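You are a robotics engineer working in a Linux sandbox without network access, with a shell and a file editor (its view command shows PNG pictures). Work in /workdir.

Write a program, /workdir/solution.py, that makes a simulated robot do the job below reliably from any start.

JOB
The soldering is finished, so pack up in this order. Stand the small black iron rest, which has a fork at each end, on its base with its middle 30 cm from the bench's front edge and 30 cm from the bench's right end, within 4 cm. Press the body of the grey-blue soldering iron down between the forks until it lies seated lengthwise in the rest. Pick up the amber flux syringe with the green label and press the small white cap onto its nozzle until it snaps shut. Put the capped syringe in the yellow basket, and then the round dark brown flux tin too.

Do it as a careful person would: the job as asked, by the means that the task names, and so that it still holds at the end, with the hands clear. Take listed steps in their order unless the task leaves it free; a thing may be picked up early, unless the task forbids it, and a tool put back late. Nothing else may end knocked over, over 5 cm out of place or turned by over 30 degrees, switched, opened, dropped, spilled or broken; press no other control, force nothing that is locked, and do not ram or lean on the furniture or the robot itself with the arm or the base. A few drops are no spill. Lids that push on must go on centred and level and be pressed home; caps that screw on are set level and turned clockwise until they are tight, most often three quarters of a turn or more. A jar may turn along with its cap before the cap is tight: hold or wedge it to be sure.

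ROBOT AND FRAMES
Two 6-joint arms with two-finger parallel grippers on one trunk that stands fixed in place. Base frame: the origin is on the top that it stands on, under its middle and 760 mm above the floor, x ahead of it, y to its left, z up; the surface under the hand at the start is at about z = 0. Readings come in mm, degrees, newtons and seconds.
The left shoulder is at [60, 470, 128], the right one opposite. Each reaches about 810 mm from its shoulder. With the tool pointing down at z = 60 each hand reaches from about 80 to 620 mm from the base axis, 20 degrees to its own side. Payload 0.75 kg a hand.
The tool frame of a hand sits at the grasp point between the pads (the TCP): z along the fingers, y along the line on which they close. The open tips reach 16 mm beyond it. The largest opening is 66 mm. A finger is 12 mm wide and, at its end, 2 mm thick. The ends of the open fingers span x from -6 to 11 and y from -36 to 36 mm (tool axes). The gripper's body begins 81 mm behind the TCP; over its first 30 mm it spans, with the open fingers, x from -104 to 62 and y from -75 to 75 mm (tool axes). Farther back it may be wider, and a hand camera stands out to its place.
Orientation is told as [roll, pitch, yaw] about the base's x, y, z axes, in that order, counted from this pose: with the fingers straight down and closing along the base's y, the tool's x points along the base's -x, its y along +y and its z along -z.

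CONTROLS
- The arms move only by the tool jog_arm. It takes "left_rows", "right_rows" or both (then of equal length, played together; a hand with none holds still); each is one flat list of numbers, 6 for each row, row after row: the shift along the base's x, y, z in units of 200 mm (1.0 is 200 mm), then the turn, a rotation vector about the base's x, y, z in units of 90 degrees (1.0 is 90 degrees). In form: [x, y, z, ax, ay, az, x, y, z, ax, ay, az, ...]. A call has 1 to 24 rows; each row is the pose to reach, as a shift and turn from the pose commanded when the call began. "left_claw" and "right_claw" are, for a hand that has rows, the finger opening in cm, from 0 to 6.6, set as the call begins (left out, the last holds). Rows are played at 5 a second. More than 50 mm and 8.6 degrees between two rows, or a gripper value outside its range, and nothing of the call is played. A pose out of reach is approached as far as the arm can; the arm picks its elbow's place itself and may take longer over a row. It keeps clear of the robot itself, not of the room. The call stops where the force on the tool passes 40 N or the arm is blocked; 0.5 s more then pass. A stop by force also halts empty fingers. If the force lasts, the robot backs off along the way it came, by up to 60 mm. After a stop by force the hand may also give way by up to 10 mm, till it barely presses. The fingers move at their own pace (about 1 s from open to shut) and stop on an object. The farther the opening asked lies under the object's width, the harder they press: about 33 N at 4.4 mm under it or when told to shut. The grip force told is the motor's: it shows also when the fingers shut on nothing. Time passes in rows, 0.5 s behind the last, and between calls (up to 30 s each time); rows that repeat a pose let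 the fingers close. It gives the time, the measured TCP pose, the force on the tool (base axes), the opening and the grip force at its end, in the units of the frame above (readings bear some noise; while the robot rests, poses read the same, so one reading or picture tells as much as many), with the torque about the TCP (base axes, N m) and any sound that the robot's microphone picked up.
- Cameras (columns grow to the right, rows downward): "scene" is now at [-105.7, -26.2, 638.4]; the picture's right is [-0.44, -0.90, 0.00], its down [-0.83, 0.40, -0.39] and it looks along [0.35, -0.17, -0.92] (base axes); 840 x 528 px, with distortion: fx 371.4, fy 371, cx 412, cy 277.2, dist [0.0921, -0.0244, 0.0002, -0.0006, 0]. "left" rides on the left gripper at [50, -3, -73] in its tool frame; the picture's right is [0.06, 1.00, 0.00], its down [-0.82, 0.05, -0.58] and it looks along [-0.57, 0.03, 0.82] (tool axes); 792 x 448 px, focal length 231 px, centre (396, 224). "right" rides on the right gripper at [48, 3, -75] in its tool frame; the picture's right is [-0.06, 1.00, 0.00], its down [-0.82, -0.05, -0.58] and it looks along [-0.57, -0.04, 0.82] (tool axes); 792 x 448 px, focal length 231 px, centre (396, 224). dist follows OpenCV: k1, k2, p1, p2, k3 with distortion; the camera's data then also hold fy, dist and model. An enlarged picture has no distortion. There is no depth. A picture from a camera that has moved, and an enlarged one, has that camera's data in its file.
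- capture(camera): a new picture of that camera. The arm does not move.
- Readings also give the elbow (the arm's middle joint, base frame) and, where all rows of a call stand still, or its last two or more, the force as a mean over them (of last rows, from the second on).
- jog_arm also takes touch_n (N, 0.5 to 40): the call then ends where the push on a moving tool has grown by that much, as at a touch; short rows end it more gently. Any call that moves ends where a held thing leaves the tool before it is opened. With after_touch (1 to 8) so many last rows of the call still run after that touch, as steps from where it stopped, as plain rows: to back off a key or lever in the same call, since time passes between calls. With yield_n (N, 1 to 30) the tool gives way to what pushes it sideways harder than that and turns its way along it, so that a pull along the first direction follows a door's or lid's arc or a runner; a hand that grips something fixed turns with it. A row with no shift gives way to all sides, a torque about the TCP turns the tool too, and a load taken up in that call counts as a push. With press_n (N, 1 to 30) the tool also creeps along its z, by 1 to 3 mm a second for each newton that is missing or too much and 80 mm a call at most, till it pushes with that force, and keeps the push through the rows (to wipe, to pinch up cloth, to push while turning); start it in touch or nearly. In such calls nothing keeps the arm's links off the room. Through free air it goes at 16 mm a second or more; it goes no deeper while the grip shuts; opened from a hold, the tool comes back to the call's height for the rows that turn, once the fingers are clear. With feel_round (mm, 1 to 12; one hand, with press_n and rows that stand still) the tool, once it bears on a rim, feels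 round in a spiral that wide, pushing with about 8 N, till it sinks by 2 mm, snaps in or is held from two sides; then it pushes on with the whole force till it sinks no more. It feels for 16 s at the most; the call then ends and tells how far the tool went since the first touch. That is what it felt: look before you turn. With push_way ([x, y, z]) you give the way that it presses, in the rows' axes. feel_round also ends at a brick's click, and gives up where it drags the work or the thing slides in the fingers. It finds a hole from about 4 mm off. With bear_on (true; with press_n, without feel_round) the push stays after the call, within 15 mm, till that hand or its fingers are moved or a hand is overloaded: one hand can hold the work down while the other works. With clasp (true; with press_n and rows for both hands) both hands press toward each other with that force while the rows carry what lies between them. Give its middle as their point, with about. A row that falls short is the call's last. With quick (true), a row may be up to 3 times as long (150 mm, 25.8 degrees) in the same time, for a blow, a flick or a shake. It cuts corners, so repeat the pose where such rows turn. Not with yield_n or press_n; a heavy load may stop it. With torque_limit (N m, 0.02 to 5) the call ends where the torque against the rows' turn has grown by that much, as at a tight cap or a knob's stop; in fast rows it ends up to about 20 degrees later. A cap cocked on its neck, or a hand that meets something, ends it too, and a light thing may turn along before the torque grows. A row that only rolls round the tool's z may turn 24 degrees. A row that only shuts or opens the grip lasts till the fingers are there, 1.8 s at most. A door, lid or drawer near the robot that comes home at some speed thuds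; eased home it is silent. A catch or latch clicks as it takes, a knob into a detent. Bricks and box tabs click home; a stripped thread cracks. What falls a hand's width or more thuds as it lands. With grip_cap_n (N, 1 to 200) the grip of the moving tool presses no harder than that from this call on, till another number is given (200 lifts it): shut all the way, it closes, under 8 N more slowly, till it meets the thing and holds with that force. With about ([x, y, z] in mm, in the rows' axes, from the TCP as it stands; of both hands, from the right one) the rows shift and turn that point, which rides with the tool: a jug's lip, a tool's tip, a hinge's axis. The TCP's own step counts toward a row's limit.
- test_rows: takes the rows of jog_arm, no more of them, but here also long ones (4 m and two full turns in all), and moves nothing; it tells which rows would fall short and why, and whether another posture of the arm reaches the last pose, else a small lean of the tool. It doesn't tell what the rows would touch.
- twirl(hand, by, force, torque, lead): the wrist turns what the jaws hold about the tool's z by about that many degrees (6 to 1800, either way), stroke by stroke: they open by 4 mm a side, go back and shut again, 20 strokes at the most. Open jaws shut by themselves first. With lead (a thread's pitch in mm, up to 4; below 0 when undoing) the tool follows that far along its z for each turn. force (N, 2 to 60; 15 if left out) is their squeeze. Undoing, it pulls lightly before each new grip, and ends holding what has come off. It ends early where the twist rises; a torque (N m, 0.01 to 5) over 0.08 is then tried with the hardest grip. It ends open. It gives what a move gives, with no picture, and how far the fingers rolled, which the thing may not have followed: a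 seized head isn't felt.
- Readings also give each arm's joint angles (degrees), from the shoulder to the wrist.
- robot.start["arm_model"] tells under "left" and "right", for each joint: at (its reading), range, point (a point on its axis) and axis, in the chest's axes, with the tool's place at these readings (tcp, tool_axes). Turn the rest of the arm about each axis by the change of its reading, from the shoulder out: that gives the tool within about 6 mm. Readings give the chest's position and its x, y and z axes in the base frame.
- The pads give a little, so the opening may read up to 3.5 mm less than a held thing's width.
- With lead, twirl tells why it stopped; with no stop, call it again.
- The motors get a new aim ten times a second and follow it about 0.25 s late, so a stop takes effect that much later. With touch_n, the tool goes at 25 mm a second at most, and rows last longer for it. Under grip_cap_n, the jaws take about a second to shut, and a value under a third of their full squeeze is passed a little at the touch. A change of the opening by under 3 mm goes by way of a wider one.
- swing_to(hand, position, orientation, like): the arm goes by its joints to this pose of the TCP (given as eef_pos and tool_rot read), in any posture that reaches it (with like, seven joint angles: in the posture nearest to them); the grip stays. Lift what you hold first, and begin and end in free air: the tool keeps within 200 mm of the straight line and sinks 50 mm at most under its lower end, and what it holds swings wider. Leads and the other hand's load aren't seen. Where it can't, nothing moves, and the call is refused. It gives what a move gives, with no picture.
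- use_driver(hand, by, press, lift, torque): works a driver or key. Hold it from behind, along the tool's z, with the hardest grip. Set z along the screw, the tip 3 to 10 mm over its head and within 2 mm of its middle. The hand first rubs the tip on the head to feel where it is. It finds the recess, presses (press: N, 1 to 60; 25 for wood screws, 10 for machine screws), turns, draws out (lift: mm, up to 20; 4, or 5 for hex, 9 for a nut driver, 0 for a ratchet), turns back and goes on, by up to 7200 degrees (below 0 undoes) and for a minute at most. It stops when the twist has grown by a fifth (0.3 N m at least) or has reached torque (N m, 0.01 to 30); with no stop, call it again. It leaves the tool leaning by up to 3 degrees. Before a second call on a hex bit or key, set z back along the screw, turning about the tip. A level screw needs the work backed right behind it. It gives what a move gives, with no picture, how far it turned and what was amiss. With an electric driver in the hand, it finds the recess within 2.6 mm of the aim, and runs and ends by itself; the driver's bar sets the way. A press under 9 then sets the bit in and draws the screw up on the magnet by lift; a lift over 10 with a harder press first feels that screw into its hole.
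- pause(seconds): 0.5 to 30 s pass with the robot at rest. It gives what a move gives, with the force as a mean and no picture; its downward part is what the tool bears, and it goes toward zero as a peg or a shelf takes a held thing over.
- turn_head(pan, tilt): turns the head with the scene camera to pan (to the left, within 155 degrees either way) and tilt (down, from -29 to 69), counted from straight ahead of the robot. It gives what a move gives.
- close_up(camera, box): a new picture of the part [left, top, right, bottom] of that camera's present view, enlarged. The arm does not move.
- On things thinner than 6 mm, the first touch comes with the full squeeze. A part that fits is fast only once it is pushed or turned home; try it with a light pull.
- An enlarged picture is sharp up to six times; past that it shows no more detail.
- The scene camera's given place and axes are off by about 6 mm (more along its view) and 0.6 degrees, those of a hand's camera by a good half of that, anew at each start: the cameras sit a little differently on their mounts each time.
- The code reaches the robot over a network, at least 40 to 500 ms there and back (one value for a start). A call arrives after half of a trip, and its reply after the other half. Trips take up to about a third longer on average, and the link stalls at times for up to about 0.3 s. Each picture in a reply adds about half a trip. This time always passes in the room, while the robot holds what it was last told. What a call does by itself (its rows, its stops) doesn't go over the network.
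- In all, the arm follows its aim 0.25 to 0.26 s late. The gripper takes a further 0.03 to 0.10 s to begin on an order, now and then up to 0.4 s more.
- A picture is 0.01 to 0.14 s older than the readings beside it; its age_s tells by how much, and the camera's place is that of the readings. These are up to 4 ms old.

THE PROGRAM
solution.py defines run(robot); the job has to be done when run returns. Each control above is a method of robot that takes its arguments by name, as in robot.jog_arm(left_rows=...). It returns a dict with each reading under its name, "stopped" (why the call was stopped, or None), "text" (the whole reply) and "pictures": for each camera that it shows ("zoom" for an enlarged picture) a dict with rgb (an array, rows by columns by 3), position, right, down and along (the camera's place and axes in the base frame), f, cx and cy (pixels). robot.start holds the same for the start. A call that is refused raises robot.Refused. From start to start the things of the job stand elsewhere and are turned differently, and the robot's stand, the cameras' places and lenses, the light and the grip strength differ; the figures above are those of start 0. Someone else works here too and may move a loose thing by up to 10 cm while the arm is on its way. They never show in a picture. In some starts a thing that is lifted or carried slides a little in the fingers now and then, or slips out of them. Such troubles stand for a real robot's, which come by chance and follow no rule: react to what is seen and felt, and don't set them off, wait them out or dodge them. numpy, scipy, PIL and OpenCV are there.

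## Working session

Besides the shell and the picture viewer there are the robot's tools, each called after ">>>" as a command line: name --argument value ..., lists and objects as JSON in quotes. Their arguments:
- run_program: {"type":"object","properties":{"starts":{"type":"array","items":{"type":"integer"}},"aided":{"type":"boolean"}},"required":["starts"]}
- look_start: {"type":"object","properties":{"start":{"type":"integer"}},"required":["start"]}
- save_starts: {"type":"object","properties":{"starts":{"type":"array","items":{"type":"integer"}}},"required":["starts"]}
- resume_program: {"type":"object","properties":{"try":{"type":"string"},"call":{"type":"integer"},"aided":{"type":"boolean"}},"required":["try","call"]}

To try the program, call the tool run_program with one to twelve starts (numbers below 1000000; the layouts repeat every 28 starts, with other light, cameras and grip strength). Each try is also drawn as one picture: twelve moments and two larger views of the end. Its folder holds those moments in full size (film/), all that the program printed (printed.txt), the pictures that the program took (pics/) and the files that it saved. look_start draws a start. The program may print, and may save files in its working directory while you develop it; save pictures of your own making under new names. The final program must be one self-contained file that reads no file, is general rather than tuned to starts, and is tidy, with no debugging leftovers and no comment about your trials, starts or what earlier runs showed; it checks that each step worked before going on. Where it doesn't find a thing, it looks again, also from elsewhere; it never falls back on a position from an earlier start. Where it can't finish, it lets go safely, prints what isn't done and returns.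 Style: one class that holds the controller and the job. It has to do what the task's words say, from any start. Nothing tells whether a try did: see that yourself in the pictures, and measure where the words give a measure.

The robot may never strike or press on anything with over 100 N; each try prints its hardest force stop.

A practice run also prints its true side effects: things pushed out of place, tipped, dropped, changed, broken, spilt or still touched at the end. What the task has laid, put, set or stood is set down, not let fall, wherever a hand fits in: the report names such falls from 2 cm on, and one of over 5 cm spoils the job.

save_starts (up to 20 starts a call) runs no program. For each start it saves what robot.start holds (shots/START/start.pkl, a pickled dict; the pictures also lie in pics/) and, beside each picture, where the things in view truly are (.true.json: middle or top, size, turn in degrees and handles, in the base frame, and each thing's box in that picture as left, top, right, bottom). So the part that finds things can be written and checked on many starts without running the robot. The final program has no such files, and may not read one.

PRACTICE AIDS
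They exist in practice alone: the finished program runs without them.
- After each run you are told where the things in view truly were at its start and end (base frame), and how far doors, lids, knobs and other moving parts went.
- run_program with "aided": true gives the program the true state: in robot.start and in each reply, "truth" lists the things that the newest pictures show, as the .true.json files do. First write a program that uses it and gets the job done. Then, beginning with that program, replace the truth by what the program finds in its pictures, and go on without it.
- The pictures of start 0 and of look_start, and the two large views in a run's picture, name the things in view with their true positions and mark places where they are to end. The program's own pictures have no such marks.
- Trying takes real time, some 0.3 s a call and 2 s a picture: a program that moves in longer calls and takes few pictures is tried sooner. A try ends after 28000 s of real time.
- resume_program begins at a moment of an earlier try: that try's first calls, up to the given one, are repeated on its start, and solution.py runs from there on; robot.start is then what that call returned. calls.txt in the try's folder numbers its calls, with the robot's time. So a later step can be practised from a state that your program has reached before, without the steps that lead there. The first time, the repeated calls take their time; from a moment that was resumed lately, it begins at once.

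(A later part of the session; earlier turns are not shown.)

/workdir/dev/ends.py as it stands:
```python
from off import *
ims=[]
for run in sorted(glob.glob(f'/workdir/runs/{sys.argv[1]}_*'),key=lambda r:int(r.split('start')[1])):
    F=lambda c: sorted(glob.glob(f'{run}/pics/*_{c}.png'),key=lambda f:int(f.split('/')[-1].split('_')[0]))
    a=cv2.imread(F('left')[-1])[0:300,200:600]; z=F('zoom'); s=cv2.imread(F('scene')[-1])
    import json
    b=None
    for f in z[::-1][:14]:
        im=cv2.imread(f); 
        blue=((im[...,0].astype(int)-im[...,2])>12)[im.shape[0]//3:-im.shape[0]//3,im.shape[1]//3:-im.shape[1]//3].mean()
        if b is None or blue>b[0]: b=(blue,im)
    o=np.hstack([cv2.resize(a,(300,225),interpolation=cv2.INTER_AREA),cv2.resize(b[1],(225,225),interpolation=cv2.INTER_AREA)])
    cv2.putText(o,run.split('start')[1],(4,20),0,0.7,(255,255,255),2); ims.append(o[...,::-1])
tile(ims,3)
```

```bash
cd /workdir && sed -n 420,800p solution.py
```

```text
    def within(view, pixels):
        return ((pixels > 2) & (pixels < np.subtract(view['rgb'].shape[1::-1], 3))).all(-1)

    @staticmethod
    def sample(image, pixels):
        return cv2.remap(image, pixels.astype(np.float32), None, cv2.INTER_LINEAR, borderMode=cv2.BORDER_REPLICATE)

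    @staticmethod
    def blur(image, sigma):
        return cv2.GaussianBlur(np.asarray(image, np.float32), (0, 0), sigma)

    @staticmethod
    def tones(rgb):
        """Brightness, warmth and greenness, on a logarithmic scale."""
        red, green, blue = np.moveaxis(np.log(rgb + 10), -1, 0)
        return np.stack([(red + green + blue) / 3, red - blue, green - (red + blue) / 2], -1)

    def from_above(self, view, cells, screens=()):
        """The view's colours at a grid of points, and which of them it shows beside the screening things."""
        pixels = self.project(view, cells)
        free = np.ones(view['rgb'].shape[:2], np.uint8)
        for pose, parts in screens:
            for part in parts:
                points = self.apply(pose, part['points'])
                if self.apply(inv(view['pose']), points)[:, 2].min() > 1:
                    cv2.fillConvexPoly(free, cv2.convexHull(self.project(view, points).astype(np.int32)), 0)
        free = cv2.erode(free, np.ones((9, 9)))
        return self.sample(view['rgb'], pixels), self.within(view, pixels) & (self.sample(free, pixels) > 0)

    @staticmethod
    def window(point, radius):
        """The slices of the map that lie round a point."""
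        middle = np.round(point[:2] - MAP_CORNER).astype(int)
        return tuple(slice(np.clip(m - radius, 0, size - 1), max(m + radius, 1)) for m, size in zip(middle, MAP_SIZE))

    # ------------------------------------------------------------------ calibration on the wood grain

    def usual_tones(self, rgb, mask):
        return np.median(self.tones(self.blur(rgb, 1.2))[mask], axis=0) if mask.any() else 0

    def grain_of(self, view, cells, likely):
        """The wood's pattern at a grid of points on the bench, and where it is seen; 'likely' marks mostly wood."""
        rgb, shown = self.from_above(view, cells, self.scenery())
        tones = self.tones(self.blur(rgb, 1.2)) - self.usual_tones(rgb, likely & shown)
        usual, tolerance = COLOURS['wood']
        wood = shown & (abs(tones - usual) < tolerance).all(-1)
        wood = cv2.erode(cv2.medianBlur(wood.astype(np.uint8), 5), np.ones((5, 5)))

        def smooth(image, sigma):
            return self.blur(image * wood, sigma) / (self.blur(wood, sigma) + 1e-4)

        pattern = tones[..., 0] - smooth(tones[..., 0], 6)
        return (wood * pattern / np.sqrt(smooth(pattern ** 2, 8) + 2e-5)).astype(np.float32), wood > 0

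    @staticmethod
    def match_grain(cells, pattern, reference, shared, reach, stride):
        """Patches of one pattern: their places, their places in the other, and how sure each axis is."""
        half, found = 17, []
        cover = cv2.blur(shared.astype(np.float32), (2 * half + 1, 2 * half + 1))
        edge = half + reach
        for i, j in product(*(range(edge, size - edge, stride) for size in shared.shape)):
            if cover[i, j] < 0.7:
                continue
            scores = cv2.matchTemplate(reference[i - edge:i + edge + 1, j - edge:j + edge + 1],
                                       pattern[i - half:i + half + 1, j - half:j + half + 1], cv2.TM_CCORR_NORMED)
            _, best, _, (b, a) = cv2.minMaxLoc(scores)
            if best > 0.5 and 0 < a < 2 * reach and 0 < b < 2 * reach:
                before, after = scores[(a - 1, a), (b, b - 1)], scores[(a + 1, a), (b, b + 1)]
                sharpness = 2 * best - before - after + 1e-6
                shift = np.subtract((a, b), reach) + (after - before) / (2 * sharpness)
                found.append([cells[i, j], cells[i, j] + (*shift, 0), (*np.sqrt(sharpness * 10), 0)])
        return np.reshape(found, (-1, 3, 3)).transpose(1, 0, 2)

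    @staticmethod
    def on_bench(pose, rays):
        """Where rays, given in the frame of a camera with this pose, meet the bench."""
        rays = rays @ pose[:3, :3].T
        return pose[:3, 3] - rays * pose[2, 3] / rays[:, 2:]

    def calibrate_head(self):
        """Find the head camera's mount that makes its views of the bench agree, and map the grain."""
        views = [self.look_round(*head) for head in SURVEY_VIEWS]
        beside_mast = (abs(self.cells[..., 0] - 30) < 70) & (abs(abs(self.cells[..., 1]) - 200) < 120)
        mount = np.zeros(6)

        def disagreement(guess):
            poses = [view['told'] @ self.frame(guess[:3], guess[3:]) for view in views]
            gaps = [((self.on_bench(pose, rays) - self.on_bench(poses[-1], others)) * weights).ravel()
                    for pose, (rays, others, weights) in zip(poses, pairs)]
            return np.concatenate([*gaps, guess / (25, 25, 40, 3, 3, 3)])

        for reach, scales in ((36, (8, 2, 0.5)), (5, (0.2,)), (0, ())):
            for view in views:
                view['pose'] = view['told'] @ self.frame(mount[:3], mount[3:])
            patterns, woods = zip(*(self.grain_of(view, self.cells, beside_mast) for view in views))
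            pairs = []
            for view, pattern, wood in zip(views[:-1] if reach else (), patterns, woods):
                here, there, weights = self.match_grain(self.cells, pattern, patterns[-1], wood & woods[-1], reach, 18)
                pairs.append((self.apply(inv(view['pose']), here), self.apply(inv(views[-1]['pose']), there), weights))
            for scale in scales:
                mount = least_squares(disagreement, mount, loss='cauchy', f_scale=scale).x
        self.mount['scene'] = self.frame(mount[:3], mount[3:])
        self.wood = np.any(woods, axis=0)
        self.grain = (np.sum(patterns, axis=0) / np.maximum(np.sum(woods, axis=0), 1)).astype(np.float32)

    def register(self, view):
        """Correct an arm's model by the grain in its hand's view, as a Kalman filter; note if that worked."""
        hand = view['camera']
        known, mounted = self.arm_error[hand], view['told'] @ self.mount[hand]
        prior = np.linalg.cholesky(inv(self.arm_covariance[hand] + np.diag(0.08 * ARM_DOUBT) ** 2)).T
        window = self.window(view['pose'][:3, 3], 330)
        cells = self.cells[window]

        def gaps(error):
            return (self.on_bench(self.correction(hand, error) @ mounted, rays) - there) * weights

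        def misfit(error, scale):
            off = gaps(error)
            off /= 0.3 * np.hypot(1, norm(off, axis=1, keepdims=True) / scale)
            return np.r_[off.ravel(), prior @ (error - known)]

        for reach, scales in ((14, (6, 2)) if known.any() else (40, (20, 6, 2)), (6, (1,)), (4, (0.5,))):
            pattern, wood = self.grain_of(self.corrected(view), cells, self.wood[window])
            shared = wood & self.wood[window]
            here, there, weights = self.match_grain(cells, pattern, self.grain[window], shared, reach, 13)
            rays = self.apply(inv(view['pose']), here)
            for scale in scales:
                solution = least_squares(misfit, self.arm_error[hand], args=(scale,))
                self.arm_error[hand] = solution.x
        view['placed'] = sum(norm(gaps(solution.x), axis=1) < 0.5) >= max(25, 0.6 * len(rays))
        if view['placed']:
            self.arm_covariance[hand] = inv(solution.jac.T @ solution.jac)
        else:
            self.arm_error[hand] = known
        self.corrected(view)

    def look(self, hand):
        """A view from a hand, by which the hand's pose is corrected too."""
        view = self.capture(hand)
        self.register(view)
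        return view

    def calibrate_hand(self, view):
        """Find a hand camera's mount from the fingers in its view, then the arm's errors."""
        hand = view['camera']
        told = self.reading(hand)
        fingers = self.fingers(self.opening(hand))
        seen, quality = told, 0
        for spread in ((5, 5, 7, 0, 0, 0), (2, 2, 2, 0.2, 0.2, 0.2)):
            seen, quality = self.fit(fingers[:2], seen, [{**view, 'pose': view['told']}], spread, [(seen, fingers[2:])])
        if quality > 0.6:
            self.mount[hand] = inv(view['told']) @ told @ inv(seen) @ view['told']
            self.register(view)

    # ------------------------------------------------------------------ fitting outlines

    def hidden(self, eye, points, pose, part, margin):
        """Which points have a convex part, grown by margin, between them and the eye."""
        planes, local = part['planes'], inv(pose)
        start = self.apply(local, eye) @ planes[:, :3].T + planes[:, 3] - margin
        end = self.apply(local, points) @ planes[:, :3].T + planes[:, 3] - margin
        crossing = start / np.where(start == end, 1e-9, start - end)
        enters = np.where(end <= start, crossing, 0).max(1).clip(0)
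        return enters < np.where(end > start, crossing, 1).min(1).clip(None, 1)

    def outline(self, parts, pose, view, screens):
        """Points on the visible outlines of the parts, and the outlines' normals in the picture."""
        points, normals = [], []
        spacing = norm(np.ptp(np.vstack([part['points'] for part in parts]), axis=0)) ** 0.5 / 7
        for part in parts:
            corners = self.apply(pose, part['points'])
            ring = corners[cv2.convexHull(self.project(view, corners).astype(np.float32), returnPoints=False).ravel()]
            ring = np.vstack([ring, ring[0]])
            run = np.r_[0, np.cumsum(norm(np.diff(ring, axis=0), axis=1))]
            marks = np.arange(spacing / 2, run[-1], spacing)
            points.append(np.column_stack([np.interp(marks, run, column) for column in ring.T]))
            along = np.diff(self.project(view, ring), axis=0)[np.searchsorted(run, marks) - 1]
            normals.append(along[:, ::-1] * (1, -1) / (norm(along, axis=1, keepdims=True) + 1e-9))
        points, normals = np.vstack(points), np.vstack(normals)
        visible = self.within(view, self.project(view, points))
        for place, screen, margin in [(pose, parts, -0.2), *((*screen, 0.7) for screen in screens)]:
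            for part in screen:
                visible &= ~self.hidden(view['pose'][:3, 3], points, place, part, margin)
        return points[visible], normals[visible]

    def edge_profiles(self, points, normals, pose, view, reach, tolerance):
        """For each outline point: how edge-like the view is along its normal, and how a change of pose moves it."""
        scale = view['focal'][0] / np.median(self.apply(inv(view['pose']), points)[:, 2])
        step = max(0.5, 0.12 * scale)
        count = int(min(reach * scale / step, 300)) + 6
        pixels = self.project(view, points)
        lines = pixels[:, None] + normals[:, None] * step * np.arange(-count, count + 1)[:, None]
        sideways = normals[:, None, ::-1] * (2 * step, -2 * step)
        image = self.blur(view['rgb'], 1.2 * step)
        tones = self.tones(np.mean([self.sample(image, lines + k * sideways) for k in (-1, 0, 1)], axis=0))
        change = np.pad(norm((tones[:, 4:] - tones[:, :-4]) * (1, 1.25, 2.5), axis=2), ((0, 0), (2, 2)))
        peaks = (change >= cv2.dilate(change, np.ones((1, 5)))) * change ** 3 / (change ** 3 + 0.09 ** 3)
        width = max(tolerance * scale / step, 1.8)
        profiles = np.max([np.roll(peaks, k, axis=1) * np.exp(-0.5 * (k / width) ** 2)
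                           for k in range(-int(2.5 * width), int(2.5 * width) + 1)], axis=0)
        profiles[:, (0, -1)] = 0
        local = self.apply(inv(pose), points)
        slopes = [((self.project(view, self.apply(pose @ self.frame(d[:3], d[3:]), local)) - pixels) * normals).sum(1)
                  for d in np.eye(6) * 0.1]
        return profiles.astype(np.float32), np.array(slopes) / (0.1 * step)

    def fit(self, parts, pose, views, spread, screens):
        """The pose near a guess at which the parts' outlines lie on edges, and the share of them that does.

        The spread tells how far the guess may be off, as shifts and turns along the guess's own axes.
        """
        guess, spread, total, quality = pose, np.array(spread, float), np.zeros(6), 0.0
        for share, tolerance in ((1, 1.0), (0.4, 0.6), (0.15, 0.4)):
            reach = 3 + 3 * share * spread.max()
            outlines = [self.outline(parts, pose, view, screens) for view in views]
            evidence = [self.edge_profiles(points, normals, pose, view, reach, tolerance)
                        for view, (points, normals) in zip(views, outlines) if len(points)]
            count = sum(len(profiles) for profiles, _ in evidence)
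            if count < 12:
                return guess, 0.0
            mean, scatter = np.zeros(6), np.diag(spread * share)
            for _ in range(7):
                tries = mean + self.random.normal(size=(1200, len(scatter))) @ scatter
                scores = sum(self.sample(profiles, np.dstack(np.broadcast_arrays(
                    tries @ slopes + profiles.shape[1] // 2, np.arange(len(profiles))))).sum(1)
                    for profiles, slopes in evidence) / count
                best = np.argsort(0.004 * (((total + tries) / (spread + 1e-9)) ** 2).sum(1) - scores)[:40]
                mean, quality = tries[best[:5]].mean(0), scores[best[0]]
                scatter = (tries[best] - mean) / np.sqrt(len(best))
            total += mean
            pose = guess @ self.frame(total[:3], total[3:])
        return pose, float(quality)

    @staticmethod
    def best(fits):
        """Of fits, each a pose and its quality, the best one."""
        return max(fits, key=lambda found: found[1])

    # ------------------------------------------------------------------ finding things

    def likeness(self, view, height, colour):
        """How much every second cell of the map, raised to a height, has a colour: from 0 to 1."""
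        cells, hands = self.cells[::2, ::2], self.scenery(*self.places)
        rgb, shown = self.from_above(view, cells, hands)
        wood = self.usual_tones(rgb, self.wood[::2, ::2] & shown)
        rgb, shown = self.from_above(view, cells + (0, 0, height), hands)
        usual, tolerance = COLOURS[colour]
        off = (self.tones(self.blur(rgb, 1.2)) - wood - usual) / tolerance
        return (shown / (1 + np.square(np.square(off)).sum(-1))).astype(np.float32)

    def candidates(self, name, view):
        """Up to five poses on the bench at which the view has the colours of a thing, each with a score."""
        middle, top, radius, least, patches = LOOKS[name]
        cells = self.cells[::2, ::2]
        reach = int(max(np.hypot(high, half) for _, _, high, half in patches) / 2) + 8
        offsets = 2.0 * np.moveaxis(np.mgrid[-reach:reach + 1, -reach:reach + 1, :1], 0, -1)[:, :, 0]
        yaws = np.arange(0, 360, 360 if name in ROUND else 7.5)
        scores = np.zeros((len(yaws), *cells.shape[:2]), np.float32)
        for colour, low, high, half in patches:
            likeness = self.likeness(view, top, colour)
            if name == 'tin' and name in self.dropped:  # it may show its underside
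                likeness = np.maximum(likeness, self.likeness(view, top, 'steel'))
            for score, yaw in zip(scores, yaws):
                x, y, _ = np.moveaxis(self.apply(self.frame(turn=(0, 0, -yaw)), offsets), -1, 0)
                beyond = norm((np.array([low - x, x - high, abs(y) - half]) + radius).clip(0), axis=0) - radius
                patch, border = abs(beyond + 7) <= 7, abs(beyond - 8) < 5
                score += cv2.filter2D(likeness, -1, patch / patch.sum() - border / border.sum()) / len(patches)
        steeply_seen = norm(cells - view['pose'][:3, 3], axis=-1) < 1.5 * view['pose'][2, 3]
        scores *= steeply_seen & (self.apply(inv(self.corner), cells)[..., :2] > 0).all(-1)
        if name == 'cap':
            scores *= self.blur((self.wood | self.bare)[::2, ::2], 8) > 0.3
        found = []
        for _ in range(5):
            turn, i, j = np.unravel_index(scores.argmax(), scores.shape)
            if scores[turn, i, j] > least:
                found.append((self.frame(cells[i, j] + (0, 0, middle), (0, 0, yaws[turn])), scores[turn, i, j]))
            scores[:, norm(cells - cells[i, j], axis=-1) < 1.5 * reach] = 0
        return found

    def measure(self, name, pose, view, doubt, rise=0, tilt=0):
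        """Fit a thing at rest; its place and heading are known to 'doubt', its height to 'rise', its lean to 'tilt'."""
        spread = np.array([(doubt, doubt, rise), (tilt, tilt, 0 if name in ROUND else doubt)]) @ np.square(pose[:3, :3])
        return self.fit(self.shapes[name], pose, [view], spread.ravel(), self.scenery(name))

    def enlarge(self, view, name, pose):
        """A close-up of a thing that the view shows at about a pose."""
        size = max(norm(part['points'], axis=1).max() for part in self.shapes[name])
        return self.close_up(view, pose[:3, 3], size + 10)

    def measure_any_way(self, name, pose, view, doubt):
        """Fit a thing as it is guessed and end for end, and a cap that has fallen also on its edge or side."""
        guesses = [pose, *(pose @ self.frame((x, 0, 0), (0, 0, 180)) for x in ((0, -12) if name == 'rest' else (0,)))]
        if name == 'cap' and name in self.dropped:
            guesses = [self.frame(pose[:3, 3], (0, 0, yaw)) @ self.frame(turn=(roll - self.rolls[name], 0, 0))
                       for roll, yaw in [(0, 0), *product((47, 90), TURNS)]]
        return self.best(self.measure(name, guess, view, doubt) for guess in guesses)

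    def note_place(self, name, pose):
        """Note a thing's pose; of a lying thing, whichever side is up counts as its top."""
        roll = np.degrees(np.arctan2(pose[2, 1], pose[2, 2])) if abs(pose[2, 0]) < 0.8 else 0
        side = 1 if name == 'syringe' else 90
        roll = side * round(roll / side)
        self.places[name] = pose @ self.frame(turn=(-roll, 0, 0))
        self.roll_shape(name, roll)

    def accept(self, name, view, pose, quality):
        """Say if a fit is good enough; if so, note the thing's place and the view that shows it."""
        if quality > FAR_FIT[name]:
            self.note_place(name, pose)
            self.sightings[name] = view
        return quality > FAR_FIT[name]

    def spot(self, name, view):
        """Say if a new view shows a thing on the bench, and note its place."""
        fits = [(*self.measure_any_way(name, pose, view, 4), score) for pose, score in self.candidates(name, view)
                if all(self.gap(place, parts, pose[None, :3, 3]) > 2 for place, parts in self.scenery(name))]
        for pose, *_ in sorted(fits, key=lambda found: -found[1] - found[2])[:2]:
            detail = self.enlarge(view, name, pose)
            if self.accept(name, detail, *self.measure_any_way(name, pose, detail, 3)):
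                return True
        return False

    def find(self, name):
        """Say if the head finds a thing as it looks round, and note its place."""
        return any(self.spot(name, self.look_round(*head)) for head in SEARCH_VIEWS)

    def seek(self, name):
        """Look from the empty hands, round the mast and the basket, for a thing that the head has not found."""
        basket = self.places['basket'][0, 3]
        for hand, (x, turn) in product(SIDE, ((100, 60), (basket - 80, 0), (basket + 90, 0))):
            if name not in self.places and not self.loads[hand]:
                self.set_claw(hand, FULL_OPENING)
                self.travel(hand, self.pointing_down((x, -170 * SIDE[hand], 180), 180 + turn * SIDE[hand]))
                self.spot(name, self.look(hand))
                self.park(hand)
        self.require(name in self.places, f'the {name} cannot be found')

    def confirm(self, name, pose, least):
        """Say if the head sees a thing at least this well at about a pose, if one is given, and note its place."""
        if pose is None:
            return False
        detail = self.enlarge(self.look_round(*SEARCH_VIEWS[0]), name, pose)
        pose, quality = self.measure(name, pose, detail, 3)
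        return quality > least and self.accept(name, detail, pose, quality)

    def review(self, views):
        """Find anew any loose thing at whose place one of the views shows bare wood."""
        wood = np.max([self.blur(self.likeness(view, 8, 'wood'), 2) for view in views], axis=0)
        for name in [name for name in WIDTH if name in self.places]:
            if wood.flat[norm(self.cells[::2, ::2] - self.places[name][:3, 3], axis=-1).argmin()] > 0.7:
                self.find(name)

    def find_corner(self):
        """The pose of the bench's front right corner, with x leading away from the front edge."""
        wood = self.cells[self.wood]
        white = self.likeness(self.look_round(*SEARCH_VIEWS[0]), 0, 'white') > 0.2
        top = self.cells[self.wood | white.repeat(2, axis=0).repeat(2, axis=1)]
        marks = np.arange(-700, 0, 3)

        def longest_edge(points, yaw):
            counts = np.histogram(points @ self.frame(turn=(0, 0, yaw))[:3, 0], marks)[0]
            rises = counts[2:] - counts[:-2]
            return rises.max(), marks[rises.argmax() + 1], yaw

        _, front, yaw = max(longest_edge(wood, yaw) for yaw in np.arange(-20, 20.1, 0.5))
        _, end, _ = longest_edge(top, yaw + 90)
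        return self.frame(turn=(0, 0, yaw)) @ self.frame((front, end, 0))

    def map_basket(self, views):
        """Points on whatever all views show to lie across the basket's rim, and the area of yellow that each shows."""
        level, cells = RIM_HEIGHT + 6, self.apply(inv(self.places['basket']), self.cells[::2, ::2]) * (1, 1, 0)
        beyond = self.outside(self.shapes['basket'][-1], cells + (0, 0, RIM_HEIGHT))
        pile, areas = beyond < 45, []
        for view in views:
            rgb, shown = self.from_above(view, self.cells[::2, ::2] + (0, 0, level), self.scenery(*self.places))
            yellowness = (rgb[..., :2].min(-1) - rgb[..., 2]) * shown * (beyond < 45)
            yellow = yellowness >= 0.5 * np.percentile(yellowness[beyond < 1], 90)
            bench = (self.likeness(view, level, 'wood') + self.likeness(view, level, 'white') > 0.4) & (beyond > 1)
            blocked = ~yellow & ~bench & shown & (beyond < 45)
            labels = cv2.connectedComponents(blocked.astype(np.uint8))[1]
            large = blocked & (np.bincount(labels.ravel())[labels] > 60)
```

```bash
cd /workdir && python dev/ends.py 049 && ls runs/049_start227 && cat runs/049_start227/printed.txt && sed -n 1,5p runs/049_start227/calls.txt
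```

```text
calls.txt
film
film.png
pics
printed.txt
solution.py
Looking again, because the right arm was stopped in row 21 (right hand): the held thing left the tool; the commanded pose is now the measured one
Looking again, because the iron has not gone between the forks
Looking again, because the right arm was stopped in row 6 (right hand): the held thing left the tool; the commanded pose is now the measured one
Looking again, because the tin is not where it was
1 2.3 s turn_head
2 2.4 s capture
3 4.0 s turn_head
4 4.0 s capture
5 6.0 s turn_head
```

View /workdir/pics/a.jpg

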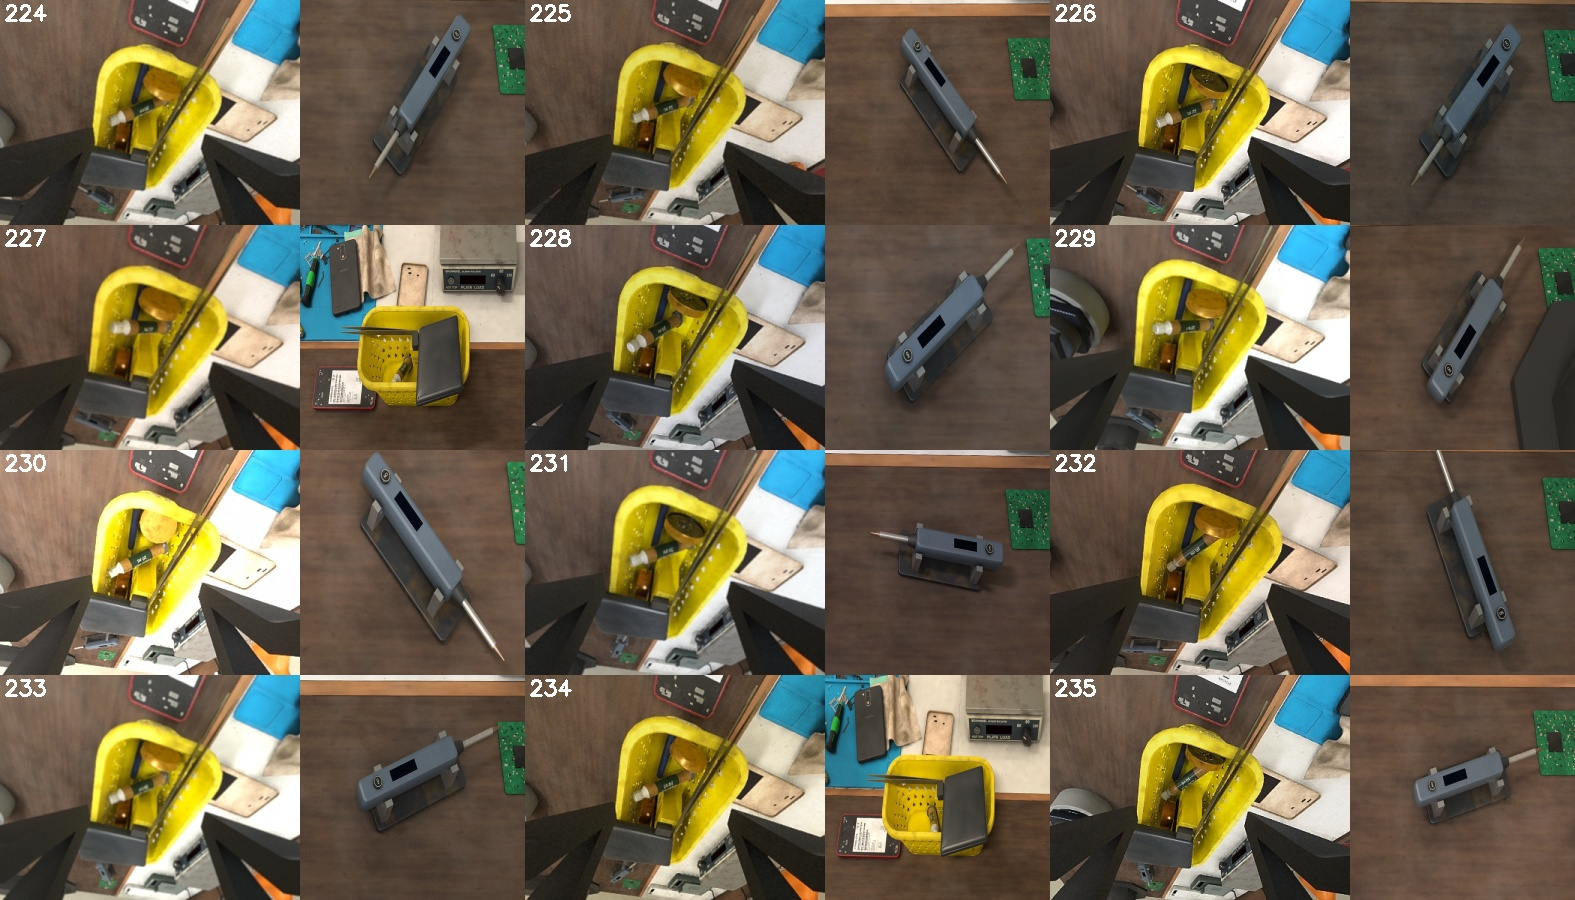

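View /workdir/runs/049_start227/film.png

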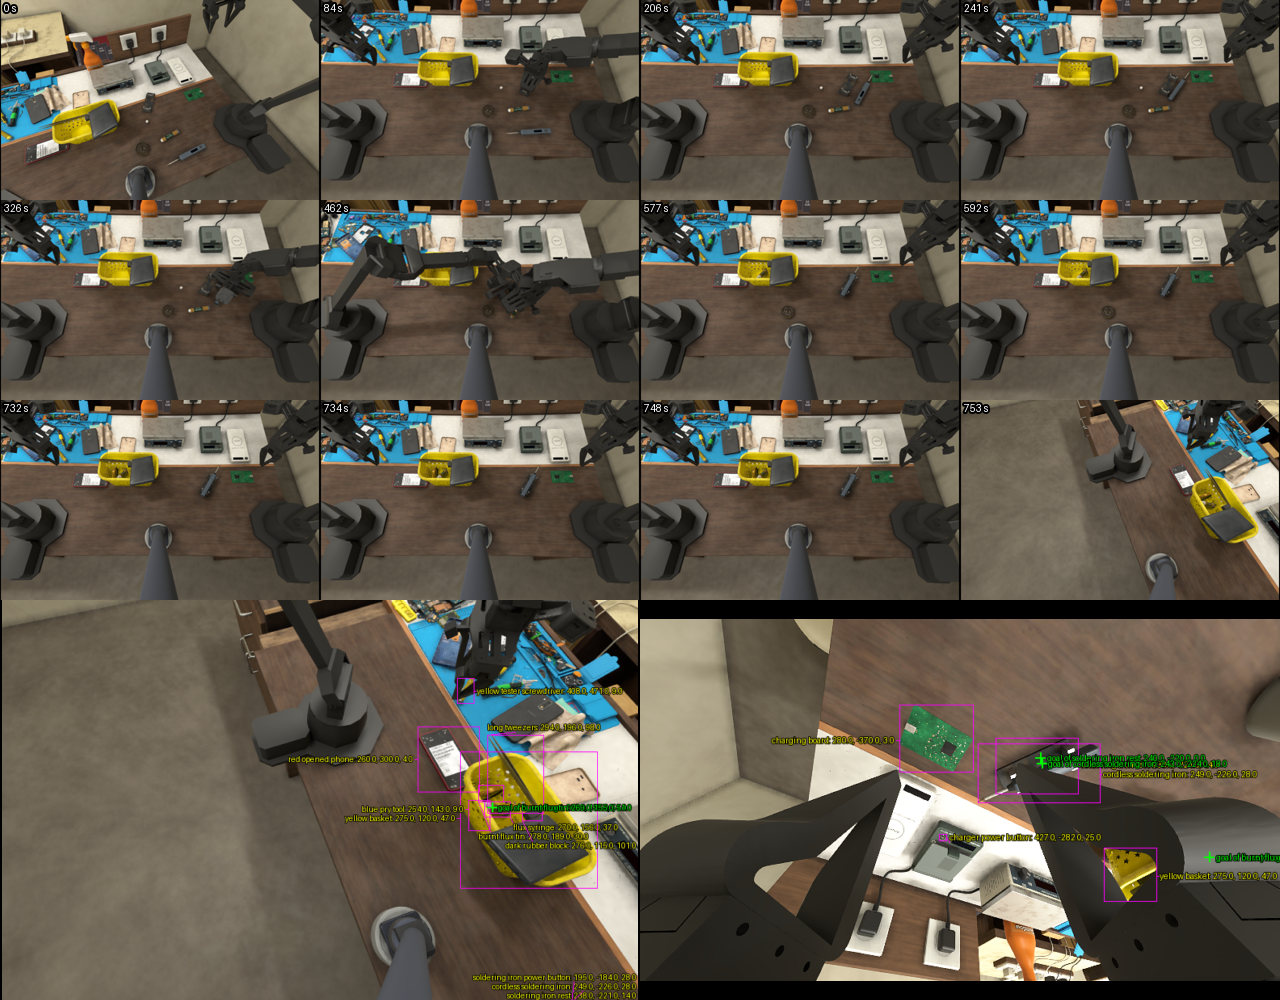

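```bash
cd /workdir && cat dev/ends.py; for s in 224 226 227 234; do ls runs/049_start$s/pics | grep png | tail -8 | tr '\n' ' '; echo; done
```

```text
from off import *
ims=[]
for run in sorted(glob.glob(f'/workdir/runs/{sys.argv[1]}_*'),key=lambda r:int(r.split('start')[1])):
    F=lambda c: sorted(glob.glob(f'{run}/pics/*_{c}.png'),key=lambda f:int(f.split('/')[-1].split('_')[0]))
    a=cv2.imread(F('left')[-1])[0:300,200:600]; z=F('zoom'); s=cv2.imread(F('scene')[-1])
    import json
    b=None
    for f in z[::-1][:14]:
        im=cv2.imread(f); 
        blue=((im[...,0].astype(int)-im[...,2])>12)[im.shape[0]//3:-im.shape[0]//3,im.shape[1]//3:-im.shape[1]//3].mean()
        if b is None or blue>b[0]: b=(blue,im)
    o=np.hstack([cv2.resize(a,(300,225),interpolation=cv2.INTER_AREA),cv2.resize(b[1],(225,225),interpolation=cv2.INTER_AREA)])
    cv2.putText(o,run.split('start')[1],(4,20),0,0.7,(255,255,255),2); ims.append(o[...,::-1])
tile(ims,3)
241_scene.png 242_zoom.png 243_scene.png 245_scene.png 247_scene.png 249_scene.png 251_scene.png 253_scene.png 
277_scene.png 278_zoom.png 279_scene.png 281_scene.png 283_scene.png 285_scene.png 287_scene.png 289_scene.png 
407_scene.png 408_zoom.png 409_scene.png 411_scene.png 413_scene.png 415_scene.png 417_scene.png 419_scene.png 
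255_scene.png 256_zoom.png 257_scene.png 259_scene.png 261_scene.png 263_scene.png 265_scene.png 267_scene.png 
```

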